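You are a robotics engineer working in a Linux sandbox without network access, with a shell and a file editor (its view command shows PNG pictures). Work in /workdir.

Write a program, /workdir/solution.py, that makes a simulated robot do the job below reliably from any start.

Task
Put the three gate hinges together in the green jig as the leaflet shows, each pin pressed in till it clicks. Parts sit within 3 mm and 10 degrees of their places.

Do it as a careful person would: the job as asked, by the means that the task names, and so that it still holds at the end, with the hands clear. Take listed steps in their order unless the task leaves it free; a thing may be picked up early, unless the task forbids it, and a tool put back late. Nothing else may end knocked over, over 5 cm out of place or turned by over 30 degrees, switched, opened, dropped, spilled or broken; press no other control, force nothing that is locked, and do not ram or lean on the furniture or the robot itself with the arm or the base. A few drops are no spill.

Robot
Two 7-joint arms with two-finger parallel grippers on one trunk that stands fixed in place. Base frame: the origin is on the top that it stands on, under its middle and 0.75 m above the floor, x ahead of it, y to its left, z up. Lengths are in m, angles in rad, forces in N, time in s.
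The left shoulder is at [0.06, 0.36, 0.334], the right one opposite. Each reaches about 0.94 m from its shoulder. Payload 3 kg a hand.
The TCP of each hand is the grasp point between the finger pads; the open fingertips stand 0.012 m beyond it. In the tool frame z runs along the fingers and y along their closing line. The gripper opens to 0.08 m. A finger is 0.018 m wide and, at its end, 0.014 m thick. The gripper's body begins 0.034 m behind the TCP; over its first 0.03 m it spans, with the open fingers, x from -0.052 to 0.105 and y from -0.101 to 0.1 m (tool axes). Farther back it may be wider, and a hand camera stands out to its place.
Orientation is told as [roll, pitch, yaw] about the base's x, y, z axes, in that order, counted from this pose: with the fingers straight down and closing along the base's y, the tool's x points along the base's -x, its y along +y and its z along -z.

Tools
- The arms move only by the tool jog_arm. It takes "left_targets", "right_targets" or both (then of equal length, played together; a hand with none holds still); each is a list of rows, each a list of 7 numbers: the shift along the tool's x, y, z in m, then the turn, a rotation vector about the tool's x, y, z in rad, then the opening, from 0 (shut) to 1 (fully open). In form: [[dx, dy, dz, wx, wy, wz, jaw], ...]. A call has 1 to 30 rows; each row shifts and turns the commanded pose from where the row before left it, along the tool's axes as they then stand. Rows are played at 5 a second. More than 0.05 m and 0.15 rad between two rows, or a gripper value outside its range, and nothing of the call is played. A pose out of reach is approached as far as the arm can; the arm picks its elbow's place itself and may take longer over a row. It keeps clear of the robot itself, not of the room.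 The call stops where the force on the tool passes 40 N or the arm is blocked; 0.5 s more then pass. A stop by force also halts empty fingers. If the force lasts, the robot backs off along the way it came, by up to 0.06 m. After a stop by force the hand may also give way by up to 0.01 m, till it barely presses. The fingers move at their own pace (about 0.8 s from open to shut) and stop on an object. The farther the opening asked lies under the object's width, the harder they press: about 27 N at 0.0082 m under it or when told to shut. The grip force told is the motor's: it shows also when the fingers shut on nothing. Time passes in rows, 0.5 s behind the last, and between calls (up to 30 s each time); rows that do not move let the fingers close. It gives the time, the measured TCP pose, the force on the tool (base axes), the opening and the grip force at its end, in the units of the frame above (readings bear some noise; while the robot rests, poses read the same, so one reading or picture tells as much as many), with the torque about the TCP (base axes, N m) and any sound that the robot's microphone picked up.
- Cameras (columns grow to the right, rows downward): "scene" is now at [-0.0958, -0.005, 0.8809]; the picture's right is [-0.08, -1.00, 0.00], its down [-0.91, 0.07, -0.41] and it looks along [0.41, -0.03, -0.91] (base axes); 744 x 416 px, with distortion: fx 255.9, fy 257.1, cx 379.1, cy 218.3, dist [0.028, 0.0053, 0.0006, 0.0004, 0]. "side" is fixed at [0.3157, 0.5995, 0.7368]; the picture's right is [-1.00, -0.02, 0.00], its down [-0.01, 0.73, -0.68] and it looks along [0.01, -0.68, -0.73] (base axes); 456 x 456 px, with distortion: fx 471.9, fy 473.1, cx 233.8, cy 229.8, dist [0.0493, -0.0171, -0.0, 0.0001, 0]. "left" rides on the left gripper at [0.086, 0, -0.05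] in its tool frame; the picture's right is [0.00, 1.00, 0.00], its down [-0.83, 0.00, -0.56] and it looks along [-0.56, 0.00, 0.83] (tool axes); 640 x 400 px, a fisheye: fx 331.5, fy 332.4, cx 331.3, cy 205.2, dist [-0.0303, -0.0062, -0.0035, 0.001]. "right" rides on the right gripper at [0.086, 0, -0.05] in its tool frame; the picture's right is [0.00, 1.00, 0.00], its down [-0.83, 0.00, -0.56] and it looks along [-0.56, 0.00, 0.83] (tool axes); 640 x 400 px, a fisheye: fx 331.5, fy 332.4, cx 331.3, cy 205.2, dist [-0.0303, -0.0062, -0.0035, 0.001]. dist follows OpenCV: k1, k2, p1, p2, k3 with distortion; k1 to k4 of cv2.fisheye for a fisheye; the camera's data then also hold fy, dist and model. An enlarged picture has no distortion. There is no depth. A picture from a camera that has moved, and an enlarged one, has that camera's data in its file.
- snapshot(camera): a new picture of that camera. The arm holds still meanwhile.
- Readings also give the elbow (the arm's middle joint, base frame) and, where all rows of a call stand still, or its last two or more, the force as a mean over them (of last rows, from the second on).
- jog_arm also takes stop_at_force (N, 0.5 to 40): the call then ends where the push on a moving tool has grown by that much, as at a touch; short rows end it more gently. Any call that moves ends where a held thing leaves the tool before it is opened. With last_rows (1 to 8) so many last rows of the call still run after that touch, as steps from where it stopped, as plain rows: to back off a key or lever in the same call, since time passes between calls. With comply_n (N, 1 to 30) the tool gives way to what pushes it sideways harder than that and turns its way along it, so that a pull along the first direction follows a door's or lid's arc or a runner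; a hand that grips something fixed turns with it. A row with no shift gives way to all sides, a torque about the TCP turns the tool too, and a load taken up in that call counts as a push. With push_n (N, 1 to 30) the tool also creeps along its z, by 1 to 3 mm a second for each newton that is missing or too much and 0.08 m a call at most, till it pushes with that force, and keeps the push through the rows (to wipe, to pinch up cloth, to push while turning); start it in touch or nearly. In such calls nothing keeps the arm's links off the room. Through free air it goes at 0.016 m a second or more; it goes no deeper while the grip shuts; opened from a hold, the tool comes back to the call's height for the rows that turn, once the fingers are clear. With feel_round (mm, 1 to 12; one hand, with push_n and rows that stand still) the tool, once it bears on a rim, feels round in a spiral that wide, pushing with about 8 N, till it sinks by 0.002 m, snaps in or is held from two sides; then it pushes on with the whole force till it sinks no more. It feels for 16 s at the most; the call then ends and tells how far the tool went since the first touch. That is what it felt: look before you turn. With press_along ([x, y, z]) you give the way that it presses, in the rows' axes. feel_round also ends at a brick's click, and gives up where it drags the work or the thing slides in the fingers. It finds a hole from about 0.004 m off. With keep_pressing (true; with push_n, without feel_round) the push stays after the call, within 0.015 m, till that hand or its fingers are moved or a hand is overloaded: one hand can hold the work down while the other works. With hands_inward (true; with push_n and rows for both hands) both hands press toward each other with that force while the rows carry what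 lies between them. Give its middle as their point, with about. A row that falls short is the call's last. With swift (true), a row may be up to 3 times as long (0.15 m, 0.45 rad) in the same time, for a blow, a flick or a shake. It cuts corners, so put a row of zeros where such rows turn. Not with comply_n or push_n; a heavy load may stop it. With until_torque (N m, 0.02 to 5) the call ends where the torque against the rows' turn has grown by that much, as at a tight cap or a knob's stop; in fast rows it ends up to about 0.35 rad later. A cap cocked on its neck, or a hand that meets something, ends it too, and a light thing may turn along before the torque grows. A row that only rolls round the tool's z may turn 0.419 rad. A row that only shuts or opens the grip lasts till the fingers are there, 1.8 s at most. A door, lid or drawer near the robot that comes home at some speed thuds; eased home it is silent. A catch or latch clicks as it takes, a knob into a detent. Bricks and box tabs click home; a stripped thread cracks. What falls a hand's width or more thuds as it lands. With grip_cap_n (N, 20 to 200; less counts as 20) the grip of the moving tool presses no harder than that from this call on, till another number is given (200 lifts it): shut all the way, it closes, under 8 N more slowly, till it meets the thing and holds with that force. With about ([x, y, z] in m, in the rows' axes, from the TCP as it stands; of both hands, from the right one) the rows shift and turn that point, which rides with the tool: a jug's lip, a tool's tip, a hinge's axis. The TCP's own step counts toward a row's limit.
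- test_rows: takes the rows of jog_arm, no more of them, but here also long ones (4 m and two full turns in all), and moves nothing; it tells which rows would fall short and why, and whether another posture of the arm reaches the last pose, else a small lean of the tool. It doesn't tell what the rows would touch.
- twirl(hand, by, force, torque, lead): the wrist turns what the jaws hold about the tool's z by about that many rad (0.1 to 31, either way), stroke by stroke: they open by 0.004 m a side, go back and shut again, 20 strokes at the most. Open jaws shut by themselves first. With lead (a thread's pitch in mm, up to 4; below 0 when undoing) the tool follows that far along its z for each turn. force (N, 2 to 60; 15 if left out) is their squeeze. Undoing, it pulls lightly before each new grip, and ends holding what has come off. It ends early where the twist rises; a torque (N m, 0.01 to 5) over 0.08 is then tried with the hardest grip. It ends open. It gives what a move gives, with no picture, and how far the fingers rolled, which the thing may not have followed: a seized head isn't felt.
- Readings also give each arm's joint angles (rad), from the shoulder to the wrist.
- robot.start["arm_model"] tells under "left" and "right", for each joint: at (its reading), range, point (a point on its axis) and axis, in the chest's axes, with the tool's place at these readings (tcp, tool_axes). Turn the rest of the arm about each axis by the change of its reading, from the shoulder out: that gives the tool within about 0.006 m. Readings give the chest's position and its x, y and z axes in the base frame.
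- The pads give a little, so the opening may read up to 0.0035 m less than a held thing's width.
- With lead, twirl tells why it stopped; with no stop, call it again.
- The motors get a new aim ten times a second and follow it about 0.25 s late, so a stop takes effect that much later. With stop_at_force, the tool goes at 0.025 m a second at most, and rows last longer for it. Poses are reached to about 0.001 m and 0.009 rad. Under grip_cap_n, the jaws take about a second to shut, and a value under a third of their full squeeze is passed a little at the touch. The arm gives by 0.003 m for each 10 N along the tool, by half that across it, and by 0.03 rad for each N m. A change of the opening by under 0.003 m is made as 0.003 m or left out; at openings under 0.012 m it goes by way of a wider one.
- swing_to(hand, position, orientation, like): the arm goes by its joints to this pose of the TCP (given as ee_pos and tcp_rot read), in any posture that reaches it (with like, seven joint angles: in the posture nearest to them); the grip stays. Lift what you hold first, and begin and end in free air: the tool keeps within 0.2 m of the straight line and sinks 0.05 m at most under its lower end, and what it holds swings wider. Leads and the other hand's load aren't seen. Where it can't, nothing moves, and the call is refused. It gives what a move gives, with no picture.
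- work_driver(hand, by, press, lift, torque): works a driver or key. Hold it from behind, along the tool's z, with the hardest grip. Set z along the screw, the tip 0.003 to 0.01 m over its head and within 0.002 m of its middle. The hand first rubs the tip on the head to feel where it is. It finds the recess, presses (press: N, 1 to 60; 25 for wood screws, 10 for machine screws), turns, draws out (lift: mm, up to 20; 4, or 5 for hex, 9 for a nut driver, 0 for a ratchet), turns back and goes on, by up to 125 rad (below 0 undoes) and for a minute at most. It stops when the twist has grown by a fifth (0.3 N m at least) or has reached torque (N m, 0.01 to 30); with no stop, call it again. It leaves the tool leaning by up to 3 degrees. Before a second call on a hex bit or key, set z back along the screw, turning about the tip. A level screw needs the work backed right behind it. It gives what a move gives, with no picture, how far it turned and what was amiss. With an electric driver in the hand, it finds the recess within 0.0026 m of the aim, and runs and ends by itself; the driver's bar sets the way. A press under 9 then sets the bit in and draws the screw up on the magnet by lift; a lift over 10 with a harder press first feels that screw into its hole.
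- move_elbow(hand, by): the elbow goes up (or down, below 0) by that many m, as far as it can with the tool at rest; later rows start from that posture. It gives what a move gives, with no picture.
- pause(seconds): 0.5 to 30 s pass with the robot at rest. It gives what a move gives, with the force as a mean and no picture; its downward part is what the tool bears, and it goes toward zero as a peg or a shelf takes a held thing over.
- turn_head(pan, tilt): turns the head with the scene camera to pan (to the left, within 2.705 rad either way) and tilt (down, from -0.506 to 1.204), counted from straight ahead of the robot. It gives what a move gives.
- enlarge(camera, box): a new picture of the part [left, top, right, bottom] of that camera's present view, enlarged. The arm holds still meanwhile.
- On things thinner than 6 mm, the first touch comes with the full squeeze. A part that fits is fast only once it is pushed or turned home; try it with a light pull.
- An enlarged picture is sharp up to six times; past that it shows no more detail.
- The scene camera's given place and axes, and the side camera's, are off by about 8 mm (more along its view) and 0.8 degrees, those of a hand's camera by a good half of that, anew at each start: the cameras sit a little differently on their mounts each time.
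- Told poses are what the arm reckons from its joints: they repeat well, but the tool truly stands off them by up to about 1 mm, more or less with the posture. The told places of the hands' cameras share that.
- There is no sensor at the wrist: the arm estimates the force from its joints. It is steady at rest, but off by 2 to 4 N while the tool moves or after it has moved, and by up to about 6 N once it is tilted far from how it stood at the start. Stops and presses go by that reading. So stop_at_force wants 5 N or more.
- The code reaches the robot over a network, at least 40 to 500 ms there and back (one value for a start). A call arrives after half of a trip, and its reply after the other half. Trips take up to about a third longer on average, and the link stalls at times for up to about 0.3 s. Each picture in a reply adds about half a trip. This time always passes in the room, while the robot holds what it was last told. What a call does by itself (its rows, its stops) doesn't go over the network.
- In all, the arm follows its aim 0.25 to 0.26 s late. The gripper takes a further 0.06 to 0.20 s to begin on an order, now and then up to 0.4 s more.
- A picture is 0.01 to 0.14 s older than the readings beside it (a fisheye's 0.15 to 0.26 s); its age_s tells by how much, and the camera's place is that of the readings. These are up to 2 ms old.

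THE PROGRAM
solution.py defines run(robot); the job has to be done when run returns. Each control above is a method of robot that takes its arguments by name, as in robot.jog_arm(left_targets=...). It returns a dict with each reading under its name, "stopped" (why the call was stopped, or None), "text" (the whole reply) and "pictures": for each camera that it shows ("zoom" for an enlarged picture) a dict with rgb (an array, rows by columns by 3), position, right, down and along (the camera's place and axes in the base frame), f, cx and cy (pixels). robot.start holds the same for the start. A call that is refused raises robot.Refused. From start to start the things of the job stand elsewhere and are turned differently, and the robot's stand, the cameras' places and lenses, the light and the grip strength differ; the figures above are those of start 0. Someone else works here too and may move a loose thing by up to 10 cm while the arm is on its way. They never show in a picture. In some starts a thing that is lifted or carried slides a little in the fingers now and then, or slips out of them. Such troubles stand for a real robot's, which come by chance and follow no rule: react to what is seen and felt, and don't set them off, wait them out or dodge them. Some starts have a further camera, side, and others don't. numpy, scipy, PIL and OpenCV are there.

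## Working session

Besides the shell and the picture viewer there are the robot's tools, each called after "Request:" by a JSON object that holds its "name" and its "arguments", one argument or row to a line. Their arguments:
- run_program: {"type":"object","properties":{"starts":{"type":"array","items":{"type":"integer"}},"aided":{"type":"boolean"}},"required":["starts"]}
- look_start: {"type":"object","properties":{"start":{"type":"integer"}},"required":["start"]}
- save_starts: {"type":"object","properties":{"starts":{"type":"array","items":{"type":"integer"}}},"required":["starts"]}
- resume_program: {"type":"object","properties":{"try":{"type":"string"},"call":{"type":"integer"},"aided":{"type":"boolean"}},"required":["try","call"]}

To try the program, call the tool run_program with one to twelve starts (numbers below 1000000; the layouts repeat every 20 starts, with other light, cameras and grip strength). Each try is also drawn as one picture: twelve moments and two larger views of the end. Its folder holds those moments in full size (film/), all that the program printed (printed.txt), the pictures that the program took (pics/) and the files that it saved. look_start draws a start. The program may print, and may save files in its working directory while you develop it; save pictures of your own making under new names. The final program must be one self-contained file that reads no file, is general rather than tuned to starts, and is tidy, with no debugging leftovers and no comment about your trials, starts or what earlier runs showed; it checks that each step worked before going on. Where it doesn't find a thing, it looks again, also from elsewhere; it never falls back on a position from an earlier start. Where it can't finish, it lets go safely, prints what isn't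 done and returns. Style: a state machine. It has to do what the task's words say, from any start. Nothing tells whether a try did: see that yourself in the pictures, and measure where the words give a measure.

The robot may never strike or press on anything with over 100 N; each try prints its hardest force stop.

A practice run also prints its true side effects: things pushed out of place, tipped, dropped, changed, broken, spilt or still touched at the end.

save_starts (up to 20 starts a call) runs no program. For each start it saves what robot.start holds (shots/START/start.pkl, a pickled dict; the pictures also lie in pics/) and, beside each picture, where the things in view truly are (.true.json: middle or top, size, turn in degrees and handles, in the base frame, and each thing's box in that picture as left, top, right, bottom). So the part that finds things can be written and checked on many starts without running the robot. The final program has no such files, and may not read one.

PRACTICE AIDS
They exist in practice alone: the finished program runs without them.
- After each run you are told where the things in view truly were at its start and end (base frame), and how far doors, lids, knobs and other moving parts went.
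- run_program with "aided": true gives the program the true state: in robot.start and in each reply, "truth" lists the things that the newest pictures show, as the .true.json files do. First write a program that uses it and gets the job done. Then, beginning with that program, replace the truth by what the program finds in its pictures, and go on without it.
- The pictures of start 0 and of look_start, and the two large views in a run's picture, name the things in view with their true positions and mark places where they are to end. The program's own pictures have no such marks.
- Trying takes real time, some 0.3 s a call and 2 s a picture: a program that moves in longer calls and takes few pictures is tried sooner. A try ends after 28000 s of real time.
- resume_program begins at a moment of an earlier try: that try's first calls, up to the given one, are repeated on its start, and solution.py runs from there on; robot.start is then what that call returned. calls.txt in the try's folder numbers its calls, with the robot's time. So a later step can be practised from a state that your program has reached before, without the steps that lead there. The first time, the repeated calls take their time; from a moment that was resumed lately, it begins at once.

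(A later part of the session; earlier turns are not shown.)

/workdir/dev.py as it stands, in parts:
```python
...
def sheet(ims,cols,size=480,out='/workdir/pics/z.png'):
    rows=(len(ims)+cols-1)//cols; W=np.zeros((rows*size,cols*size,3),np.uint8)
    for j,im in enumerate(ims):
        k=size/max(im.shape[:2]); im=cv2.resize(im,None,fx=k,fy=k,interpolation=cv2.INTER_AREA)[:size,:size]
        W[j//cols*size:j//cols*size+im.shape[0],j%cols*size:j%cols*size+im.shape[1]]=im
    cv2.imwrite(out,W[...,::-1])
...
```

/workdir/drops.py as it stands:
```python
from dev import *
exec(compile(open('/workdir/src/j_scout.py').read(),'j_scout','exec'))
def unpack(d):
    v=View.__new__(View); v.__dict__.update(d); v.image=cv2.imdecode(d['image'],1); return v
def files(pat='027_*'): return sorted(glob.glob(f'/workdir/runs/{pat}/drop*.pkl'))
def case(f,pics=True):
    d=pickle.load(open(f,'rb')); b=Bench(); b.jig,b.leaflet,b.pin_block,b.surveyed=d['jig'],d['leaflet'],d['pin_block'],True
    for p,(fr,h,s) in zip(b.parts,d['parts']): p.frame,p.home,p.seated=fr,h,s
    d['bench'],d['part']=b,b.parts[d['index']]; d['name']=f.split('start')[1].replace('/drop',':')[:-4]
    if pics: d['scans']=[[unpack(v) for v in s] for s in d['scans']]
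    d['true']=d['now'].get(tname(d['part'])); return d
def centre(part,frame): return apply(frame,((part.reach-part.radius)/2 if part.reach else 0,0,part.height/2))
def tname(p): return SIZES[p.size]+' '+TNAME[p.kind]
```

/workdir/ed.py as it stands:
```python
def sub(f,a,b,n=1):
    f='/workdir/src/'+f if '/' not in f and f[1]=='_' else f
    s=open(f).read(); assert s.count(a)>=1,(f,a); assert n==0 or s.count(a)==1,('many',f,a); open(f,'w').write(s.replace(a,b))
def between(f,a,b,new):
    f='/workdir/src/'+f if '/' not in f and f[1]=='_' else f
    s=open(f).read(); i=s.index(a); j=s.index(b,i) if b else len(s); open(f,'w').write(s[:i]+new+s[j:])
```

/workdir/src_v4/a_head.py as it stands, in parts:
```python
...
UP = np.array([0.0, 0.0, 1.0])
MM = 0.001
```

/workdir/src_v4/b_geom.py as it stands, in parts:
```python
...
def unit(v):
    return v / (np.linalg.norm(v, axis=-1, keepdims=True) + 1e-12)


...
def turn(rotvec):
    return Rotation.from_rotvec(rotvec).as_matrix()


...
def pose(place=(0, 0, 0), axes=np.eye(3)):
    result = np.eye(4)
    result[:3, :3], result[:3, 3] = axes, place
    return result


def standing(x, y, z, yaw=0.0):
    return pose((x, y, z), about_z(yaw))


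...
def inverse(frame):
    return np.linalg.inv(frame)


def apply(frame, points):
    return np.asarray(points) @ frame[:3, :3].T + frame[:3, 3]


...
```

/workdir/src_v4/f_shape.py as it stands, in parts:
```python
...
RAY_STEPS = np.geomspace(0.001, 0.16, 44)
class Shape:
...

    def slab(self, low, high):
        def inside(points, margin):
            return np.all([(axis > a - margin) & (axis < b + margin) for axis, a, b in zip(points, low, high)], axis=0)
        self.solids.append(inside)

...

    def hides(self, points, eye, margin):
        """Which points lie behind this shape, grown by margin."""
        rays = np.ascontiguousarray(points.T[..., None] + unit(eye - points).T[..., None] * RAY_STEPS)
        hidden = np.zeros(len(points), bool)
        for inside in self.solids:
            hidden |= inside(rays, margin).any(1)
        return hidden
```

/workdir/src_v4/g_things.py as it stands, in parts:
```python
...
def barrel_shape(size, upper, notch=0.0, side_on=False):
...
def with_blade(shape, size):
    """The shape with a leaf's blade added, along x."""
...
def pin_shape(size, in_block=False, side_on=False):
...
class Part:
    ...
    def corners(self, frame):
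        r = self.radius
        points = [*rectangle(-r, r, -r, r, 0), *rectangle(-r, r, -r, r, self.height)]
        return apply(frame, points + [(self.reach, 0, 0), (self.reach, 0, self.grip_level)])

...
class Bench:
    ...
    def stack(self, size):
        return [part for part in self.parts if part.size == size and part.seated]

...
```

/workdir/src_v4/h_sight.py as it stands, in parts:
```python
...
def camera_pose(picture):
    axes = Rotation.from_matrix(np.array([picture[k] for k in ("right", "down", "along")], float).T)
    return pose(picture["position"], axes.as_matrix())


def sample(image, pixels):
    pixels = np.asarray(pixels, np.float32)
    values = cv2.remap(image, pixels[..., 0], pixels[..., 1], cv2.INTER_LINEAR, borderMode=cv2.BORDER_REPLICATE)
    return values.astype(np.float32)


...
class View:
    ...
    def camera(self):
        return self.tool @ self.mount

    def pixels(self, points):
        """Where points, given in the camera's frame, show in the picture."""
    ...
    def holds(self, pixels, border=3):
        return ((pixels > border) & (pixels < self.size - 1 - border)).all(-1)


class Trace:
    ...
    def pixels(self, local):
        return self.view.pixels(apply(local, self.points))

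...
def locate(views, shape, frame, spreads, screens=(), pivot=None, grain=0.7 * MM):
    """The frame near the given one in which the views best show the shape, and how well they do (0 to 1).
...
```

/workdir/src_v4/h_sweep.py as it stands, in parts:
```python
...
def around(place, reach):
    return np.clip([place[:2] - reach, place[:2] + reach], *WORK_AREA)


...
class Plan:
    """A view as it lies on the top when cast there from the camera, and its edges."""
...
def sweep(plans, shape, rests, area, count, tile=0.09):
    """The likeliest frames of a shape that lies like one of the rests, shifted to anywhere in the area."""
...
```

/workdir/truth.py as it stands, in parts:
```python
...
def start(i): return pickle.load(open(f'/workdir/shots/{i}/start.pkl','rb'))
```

View /workdir/pics/z.png

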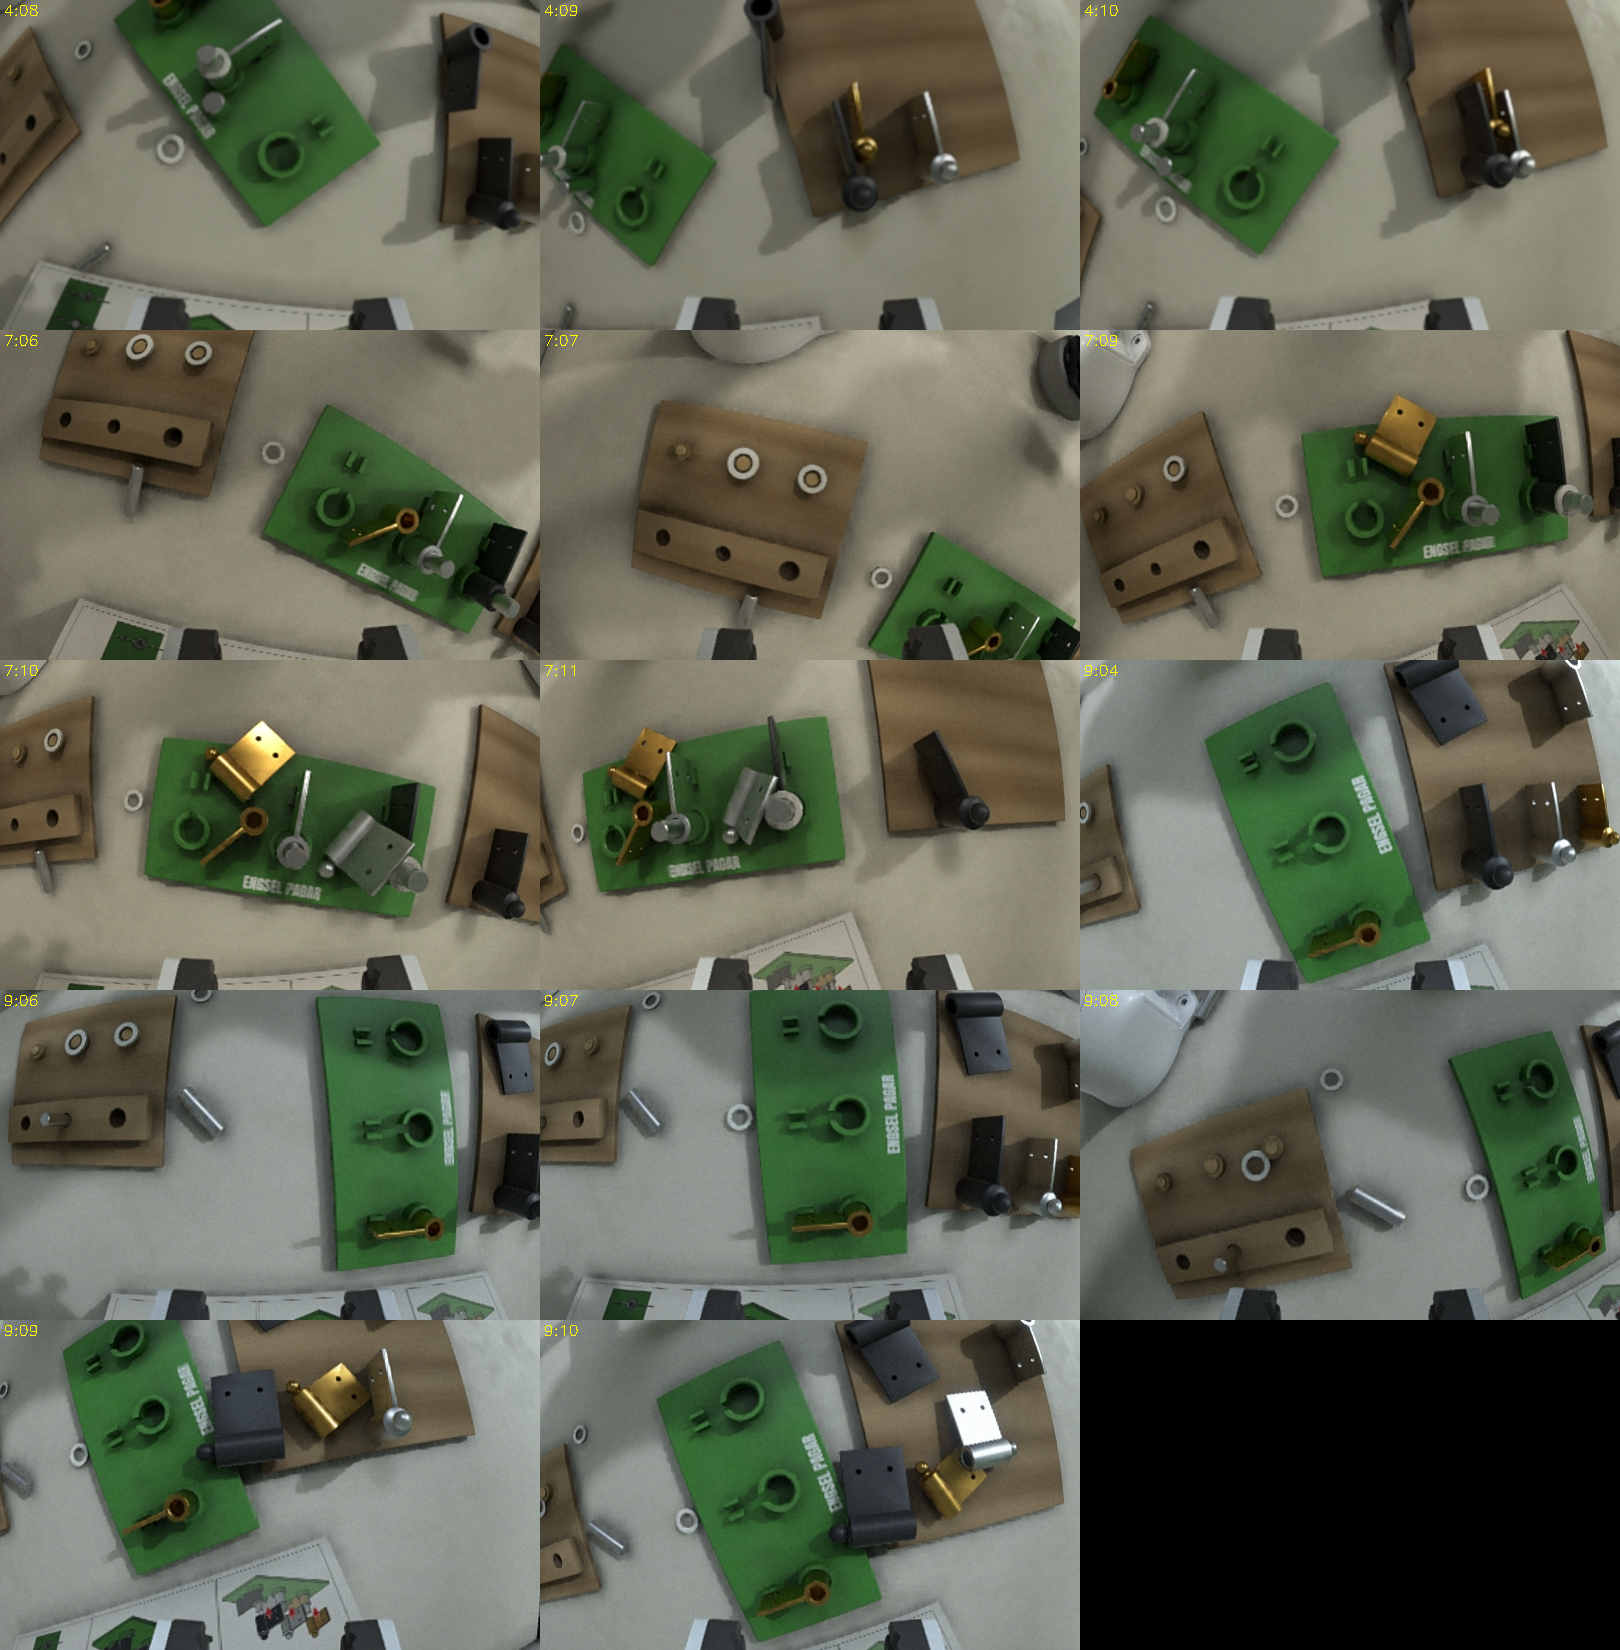

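```bash
cd /workdir && cat > t72.py <<'E'
from drops import *
import sys
def side_shape(p): 
    if p.kind=='washer': return p.shape
    return with_blade(barrel_shape(p.size,p.kind=="upper leaf",.2,True),p.size) if p.reach else pin_shape(p.size,side_on=True)
def rests(p,levels,pitches,rolls,step=12):
    out=[]; pts=np.concatenate(p.shape.edges)[:,:3]; mid=centre(p,np.eye(4))
    for pitch,roll,yaw in product(pitches,rolls,range(0,360,step)):
        R=Rotation.from_euler('ZXZ',(yaw,pitch,roll),True).as_matrix(); low=((pts-mid)@R[2]).min()
        out+=[pose((0,0,l-low),R)@pose(-mid) for l in levels]
    return out
ims=[]; fits={}
for name in sys.argv[1:]:
    s,i=name.split(':'); d=case(f'runs/027_start{s}/drop{i}.pkl'); p=d['part']; x=d['true']; sh=side_shape(p)
    plans=[Plan(sc[0],3*MM) for sc in d['scans']]; t0=time.time()
    R=rests(p,(0,.011),[90],[-10,190],9)
    found=sweep(plans,sh,R,around(d['place'],.22),6,tile=.25); t1=time.time(); res=[]
    for m,f in found:
        g,q=locate([pl.view for pl in plans],sh,f,(2*MM,2*MM,4*MM,.1,.1,.08),pivot=pose(centre(p,f)),grain=1.5*MM)
        near=[v for sc in d['scans'] for v in sc[1:] if v.holds(v.pixels(apply(inverse(v.camera),p.corners(g)))).any()]
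        g2,q2=locate(near,sh,g,(MM,MM,MM,.03,.03,.03),pivot=pose(centre(p,g))) if near else (g,0)
        res.append((m,q,q2,np.linalg.norm(centre(p,g2)-x['centre'])*1e3,g2,near))
    print(name,p.name,len(R),'%.0f+%.0fs'%(t1-t0,time.time()-t1),' '.join('%.2f/%.2f/%.2f:%.0f'%r[:4] for r in res),flush=True)
    m,q,q2,e,g,near=max(res,key=lambda r:r[2]); fits[name]=g
    # rectified blade
    v=max(near,key=lambda v:v.holds(v.pixels(apply(inverse(v.camera)@g,[(.035,0,.01),(.05,0,.01),(.05,0,.04),(.035,0,.04)]))).sum()); side=np.sign(apply(inverse(g),v.camera[:3,3])[1])
    X,Z=np.meshgrid(np.arange(800)*1e-4-.005,np.arange(600)*1e-4-.002); im=sample(v.image,v.pixels(apply(inverse(v.camera)@g,np.stack([X,0*X+side*.002,Z],-1)))).astype(np.uint8)
    for k in range(0,80,5): im[:,50+k*10:51+k*10][::4]=(255,0,0)
    for k in range(0,56,5): im[20+k*10,::4]=(255,0,0)
    ims.append(im)
sheet(ims,3,600)
E
python3 t72.py 1:09 12:01 2:11 5:00 1:10 9:02
```

```text
1:09 small upper leaf 160 3+2s 0.25/0.42/0.18:259 0.25/0.39/0.22:260 0.25/0.42/0.18:268 0.24/0.44/0.16:247 0.23/0.37/0.20:272 0.23/0.37/0.24:252
12:01 medium lower leaf 160 3+2s 0.24/0.65/0.63:0 0.23/0.42/0.24:13 0.22/0.63/0.61:0 0.21/0.35/0.21:12 0.21/0.25/0.07:204 0.20/0.25/0.08:196
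2:11 large upper leaf 160 3+2s 0.21/0.70/0.50:1 0.20/0.62/0.43:18 0.18/0.19/0.13:291 0.18/0.31/0.22:14 0.17/0.29/0.14:249 0.17/0.26/0.17:267
5:00 small lower leaf 160 2+2s 0.24/0.65/0.40:3 0.23/0.61/0.40:2 0.21/0.55/0.30:3 0.20/0.40/0.25:16 0.20/0.43/0.24:15 0.20/0.49/0.32:3
1:10 medium upper leaf 160 3+2s 0.17/0.33/0.09:253 0.17/0.33/0.09:248 0.16/0.20/0.08:244 0.16/0.31/0.09:247 0.16/0.24/0.15:234 0.16/0.31/0.34:253
9:02 large lower leaf 160 2+2s 0.25/0.55/0.58:1 0.25/0.52/0.34:9 0.25/0.36/0.23:14 0.25/0.21/0.13:5 0.24/0.36/0.23:14 0.24/0.51/0.61:1
```

View /workdir/pics/z.png

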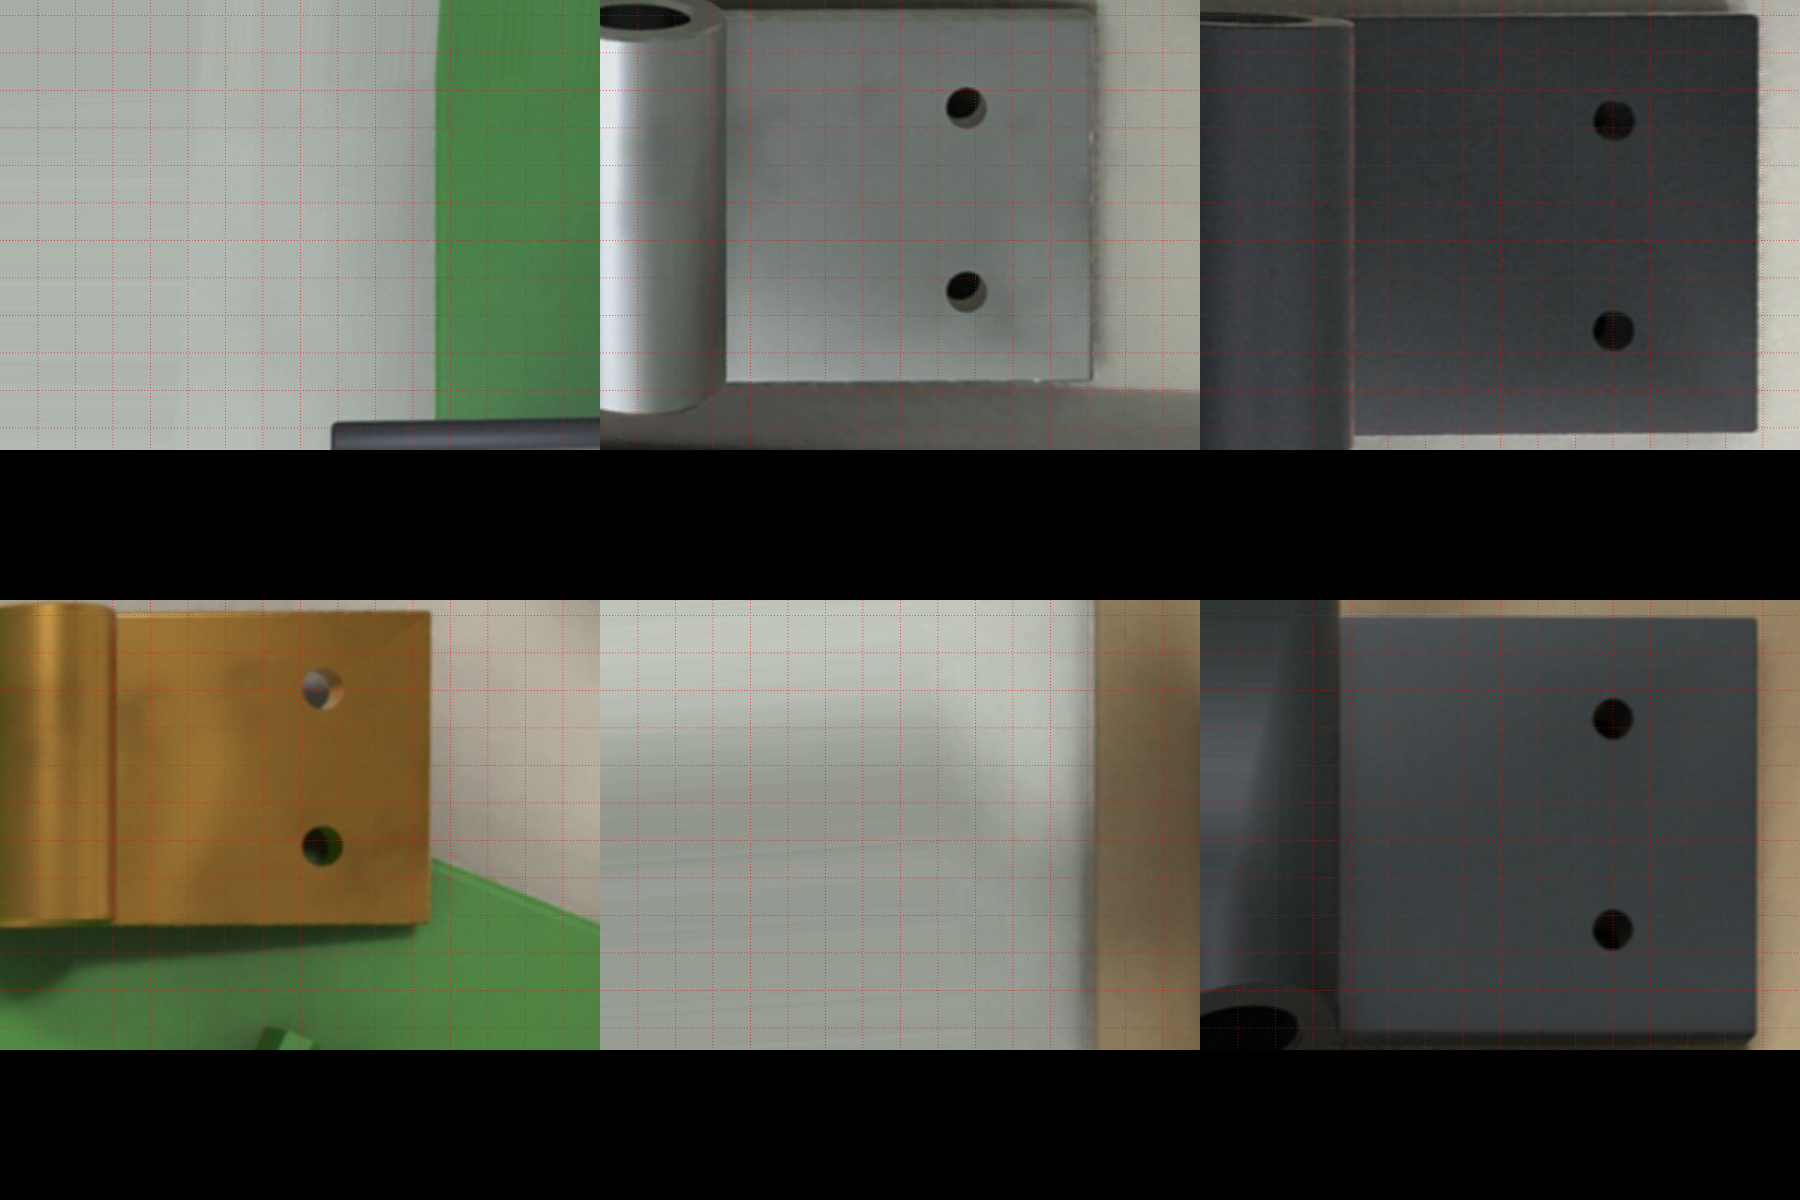

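```bash
cd /workdir && cat truth.py devlib.py | head -60; cat > t73.py <<'E'
from drops import *
seen=set()
for f in files():
    d=case(f,False); s=d['name'].split(':')[0]; b=d['bench']
    if s in seen or 'hinge leaf board' not in d['now'] or 'hinge pin board' not in d['now']: continue
    seen.add(s)
    x=d['now']['hinge leaf board']; F=standing(*x['centre'][:2],0,np.radians(x['yaw']))
    print(s,x['size'],*[np.round(apply(inverse(F),p.home[:3,3])[:2]*1e3,1) for p in b.parts if p.reach])
    x=d['now']['hinge pin board']; F=b.pin_block
    print('  ',x['size'],np.round(apply(inverse(F),x['centre'])*1e3,1),*[np.round(apply(inverse(F),p.home[:3,3])[:2]*1e3,1) for p in b.parts if not p.reach])
ims=[cv2.imread(f'shots/{s}/pics/000_scene.png')[...,::-1] for s in (0,3,5,6,8,11,14,17,19)]
out=[]
for s,im in zip((0,3,5,6,8,11,14,17,19),ims):
    p=start(s)['pictures']['scene']; im=p['rgb'].copy(); C=inverse(camera_pose(p))
    for x in (.05,.2,.35,.5,.6):
        for y in (-.6,-.5,.45,.55,.65):
            q=cv2.projectPoints(apply(C,[(x,y,0)]),np.zeros(3),np.zeros(3),np.array([[p['f'],0,p['cx']],[0,p['fy'],p['cy']],[0,0,1.]]),np.array(p['dist']))[0].ravel(); cv2.circle(im,tuple(map(int,q)),2,(255,0,0),-1)
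    out.append(im[:,60:680])
cv2.imwrite('pics/z.png',np.concatenate([np.concatenate(out[i:i+3],1) for i in (0,3,6)])[...,::-1])
E
python3 t73.py
```

```text
import json,glob,pickle,numpy as np
def truth(i):
    t={}
    for f in glob.glob(f'/workdir/shots/{i}/pics/*.true.json'):
        for x in json.load(open(f))['things']: t[x['name']]=x
    return t
def start(i): return pickle.load(open(f'/workdir/shots/{i}/start.pkl','rb'))
SIZES_=('small','medium','large')
def truth_boxes(t,skip=()):
    out=[]
    for n,x in t.items():
        if n in skip: continue
        f=standing(*x['centre'],np.radians(x['yaw'])); h=np.array(x['size'])/2
        if n=='hinge leaflet':
            g=f@pose((0,-h[1],-h[2]),turn((-np.radians(30),0,0)))
            out.append(block(g,(-.21,0,0),(.21,.05,.308)))
        elif n=='hinge pin board':
            out.append(block(f,-h,(h[0],h[1],-h[2]+.011))); out.append(block(f,(-.09,.018,-h[2]),(.09,.062,h[2])))
        else: out.append(block(f,-h,h))
    return out
def axis_of(t,n):
    x=t[n]; f=standing(*x['centre'][:2],x['foot_top_z'][0],np.radians(x['yaw']))
    if 'leaf' in n:
        s=-1 if 'lower' in n else 1
        f=f@standing(0,s*(x['size'][1]-x['size'][0])/2,0,-s*np.pi/2)
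    return f
def down(p,yaw,lean=(0,0,0)): return pose(p,turn(lean)@about_z(yaw)@POINTING_DOWN)
TNAME={'pin':'hinge pin','washer':'nylon washer','lower leaf':'lower leaf','upper leaf':'upper leaf'}
def true_part(t,p): return axis_of(t,SIZES[p.size]+' '+TNAME[p.kind])
def true_jig(t): return axis_of(t,'hinge jig')@standing(0,0,0,np.pi/2)
def true_leaflet(t):
    x=t['hinge leaflet']; return standing(*x['centre'][:2],0,np.radians(x['yaw']))@standing(0,-x['size'][1]/2,0,np.pi/2)
def true_block(t):
    P=np.array([t[s+' hinge pin']['centre'][:2] for s in SIZES]); u=np.linalg.svd(P-P.mean(0))[2][0]; return standing(*P.mean(0),0,np.arctan2(u[1],u[0]))
1 [0.22, 0.22, 0.011] [ 70.6 -84.2] [-69.1 -86.2] [  1.  -85.4] [-71.3  88.8] [-1.3 89.6] [68.7 90.6]
   [0.2, 0.17, 0.027] [ -0.6 -40.   14. ] [0.  0.1] [59.9 -0. ] [-59.9  -0. ] [ 59.9 -80. ] [-60. -80.] [ -0.1 -80. ]
10 [0.22, 0.22, 0.011] [ 70.7 -85.9] [-69.4 -85.2] [  0.6 -85.5] [-68.3  89.8] [ 1.5 89.5] [71.6 89.3]
   [0.2, 0.17, 0.027] [ -0.5 -40.5  14. ] [-0. -0.] [60.  0.] [-60.   0.] [ 60. -80.] [-60.2 -80. ] [ -0.1 -80. ]
12 [0.22, 0.22, 0.011] [ 69.3 -85.4] [-70.9 -86.1] [ -0.6 -85.9] [-71.   89.1] [-1.2 89.2] [68.8 89.4]
   [0.2, 0.17, 0.027] [ -0.4 -39.8  14. ] [ 0.  -0.1] [60.  0.] [-60.   0.] [ 60.  -79.9] [-60. -80.] [  0.  -79.9]
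2 [0.22, 0.22, 0.011] [ 71.  -83.9] [-69.1 -85.1] [  0.9 -84.4] [-70.4  89.9] [-0.5 90.5] [69.6 91.1]
   [0.2, 0.17, 0.027] [ -0.7 -41.5  14. ] [0.2 0.2] [59.3 -0.1] [-59.6  -0.1] [ 59.7 -79.6] [-59.7 -80.2] [  0.  -79.9]
4 [0.22, 0.22, 0.011] [ 69.5 -85.5] [-70.6 -84.2] [ -0.5 -84.6] [-68.5  91.4] [ 1.3 90.4] [71.2 89.5]
   [0.2, 0.17, 0.027] [  0.1 -40.5  14. ] [ 0. -0.] [59.9  0. ] [-59.9   0. ] [ 60.1 -79.8] [-59.9 -80.1] [  0.1 -80. ]
5 [0.22, 0.22, 0.011] [ 69.7 -85.3] [-70.3 -84.8] [ -0.3 -85. ] [-69.3  90.5] [ 0.3 90.3] [70.3 89.7]
   [0.2, 0.17, 0.027] [  1.9 -41.3  14. ] [ 0.  -0.1] [60.  0.] [-60.   0.] [ 59.8 -80.1] [-60.2 -80. ] [ -0.1 -80.1]
7 [0.22, 0.22, 0.011] [ 69.7 -85.2] [-70.3 -85.1] [ -0.3 -85.3] [-70.2  90.2] [-0.1 90.1] [70.1 89.8]
   [0.2, 0.17, 0.027] [  0.5 -40.2  14. ] [ 0.1 -0. ] [60.  0.] [-60.   0.] [ 59.9 -79.9] [-60.1 -80.1] [ -0. -80.]
9 [0.22, 0.22, 0.011] [ 68.4 -86.1] [-71.6 -85.5] [ -1.6 -85.6] [-70.5  90.1] [-0.7 89.8] [69.4 88.9]
   [0.2, 0.17, 0.027] [  0.1 -39.1  14. ] [ 0. -0.] [60.  0.] [-60.   0.] [ 60.  -80.1] [-60.3 -80.2] [ -0.2 -80.2]
```

View /workdir/pics/z.png

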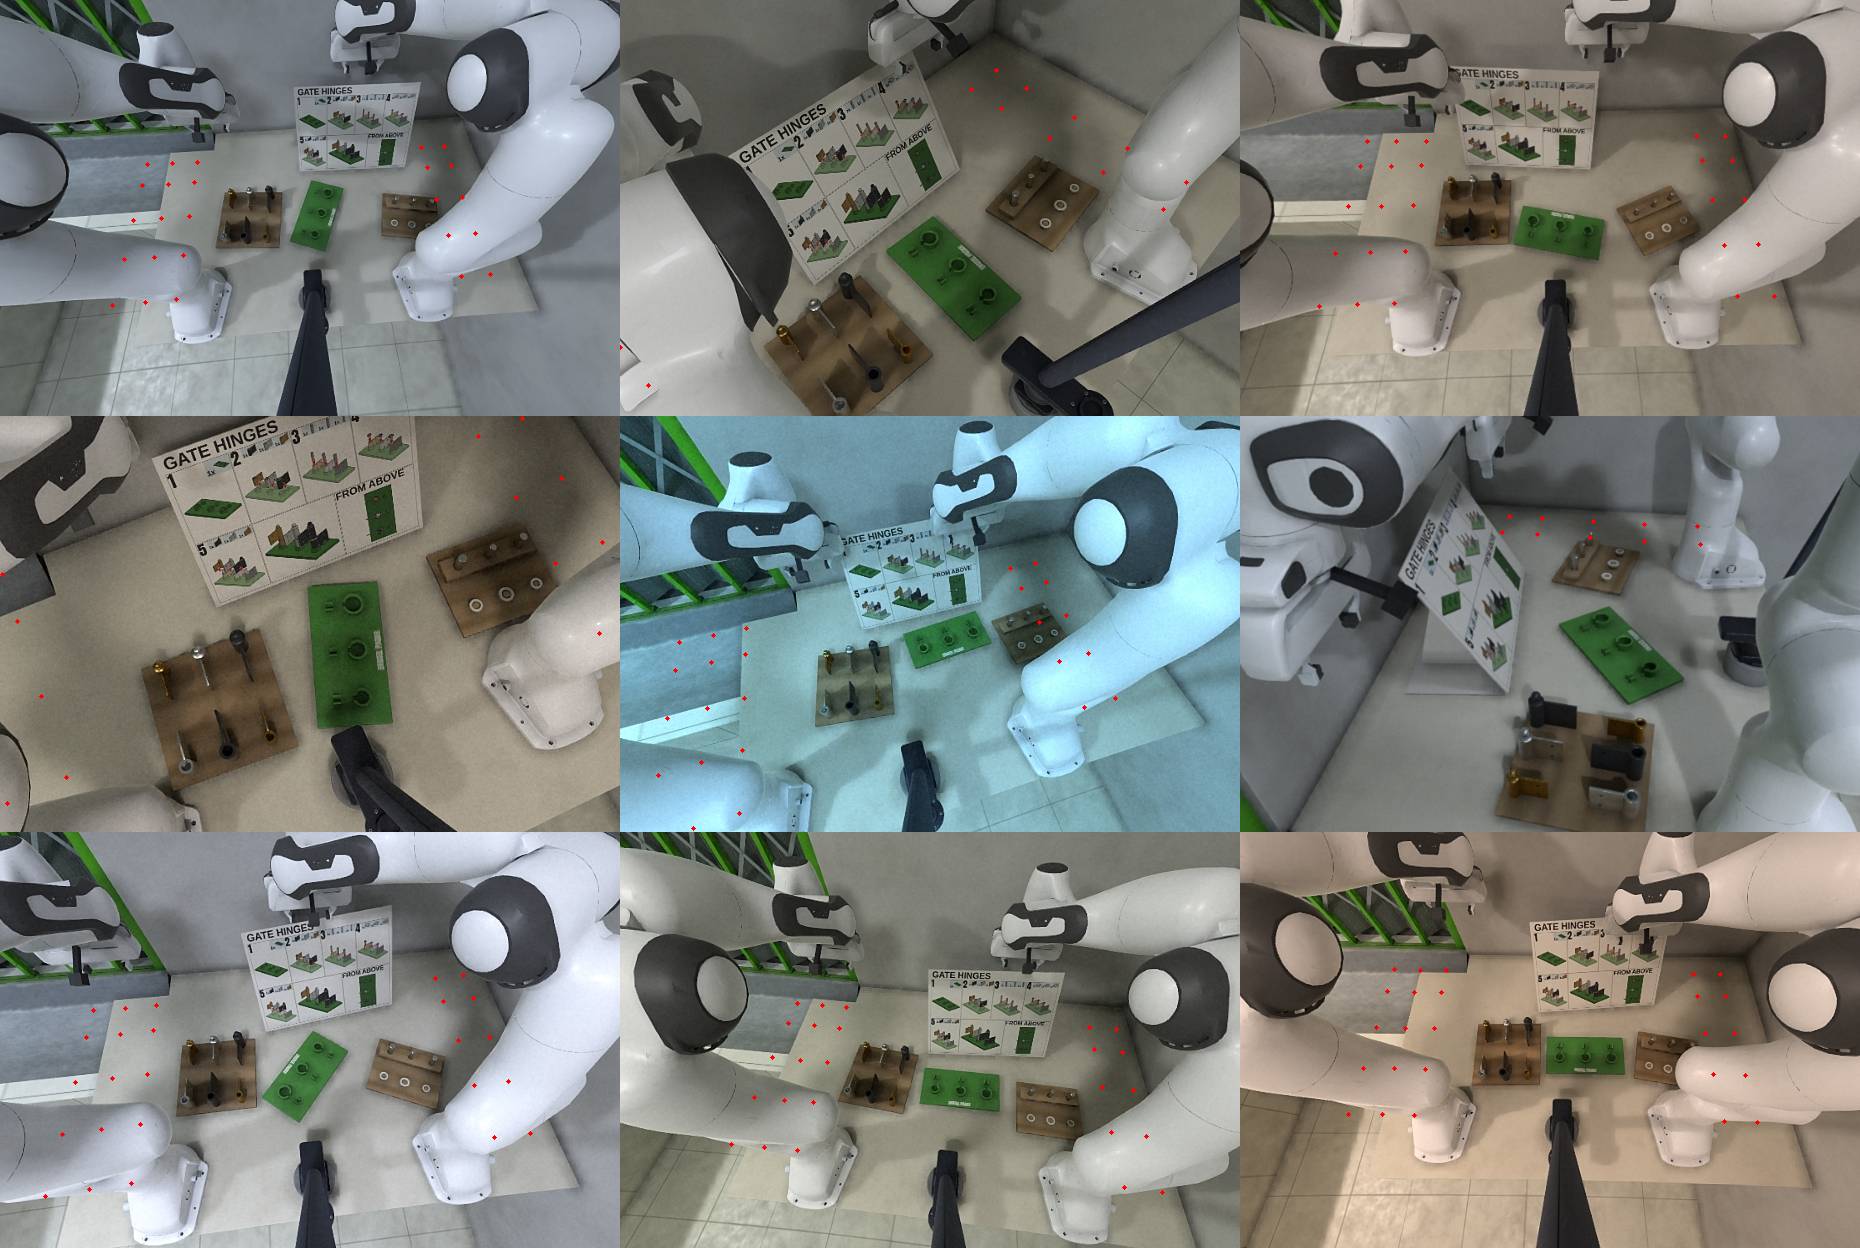

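```bash
cd /workdir && cat ed.py && cat > e1.py <<'E'
from ed import *
F='src/f_shape.py'
sub(F,'''    def slab(self, low, high):''','''    def hole(self, centre, radius, count=14):
        """The rim of a hole that runs along y."""
        out = turn(np.outer(np.arange(count) * 2 * np.pi / count, (0, 1, 0))) @ UP
        self.edges.append(np.c_[centre + radius * out, np.cross((0, 1, 0), out)])

    def slab(self, low, high):''')
between(F,'''    def hides(self''','''        return hidden
''','''    def holds(self, points, margin=0.0):
        """Which points lie in this shape, grown by margin."""
        axes, held = np.ascontiguousarray(np.moveaxis(points, -1, 0)), np.zeros(points.shape[:-1], bool)
        for inside in self.solids:
            held |= inside(axes, margin)
        return held

    def hides(self, points, eye, margin):
        """Which points lie behind this shape, grown by margin."""
        return self.holds(points[:, None] + unit(eye - points)[:, None] * RAY_STEPS[:, None], margin).any(1)
''')
E
python3 e1.py; tail -16 src/f_shape.py
```

```text
def sub(f,a,b,n=1):
    f='/workdir/src/'+f if '/' not in f and f[1]=='_' else f
    s=open(f).read(); assert s.count(a)>=1,(f,a); assert n==0 or s.count(a)==1,('many',f,a); open(f,'w').write(s.replace(a,b))
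def between(f,a,b,new):
    f='/workdir/src/'+f if '/' not in f and f[1]=='_' else f
    s=open(f).read(); i=s.index(a); j=s.index(b,i) if b else len(s); open(f,'w').write(s[:i]+new+s[j:])
            out = turn(np.outer(np.arange(40) * np.pi / 20, toward)) @ across
            extra.edges.append(np.c_[centre + radius * (near * toward + np.sqrt(1 - near ** 2) * out), np.cross(toward, out)])
        edges = np.concatenate(self.edges + extra.edges)
        return edges[:, :3], edges[:, 3:]

    def holds(self, points, margin=0.0):
        """Which points lie in this shape, grown by margin."""
        axes, held = np.ascontiguousarray(np.moveaxis(points, -1, 0)), np.zeros(points.shape[:-1], bool)
        for inside in self.solids:
            held |= inside(axes, margin)
        return held

    def hides(self, points, eye, margin):
        """Which points lie behind this shape, grown by margin."""
        return self.holds(points[:, None] + unit(eye - points)[:, None] * RAY_STEPS[:, None], margin).any(1)
        return hidden
```

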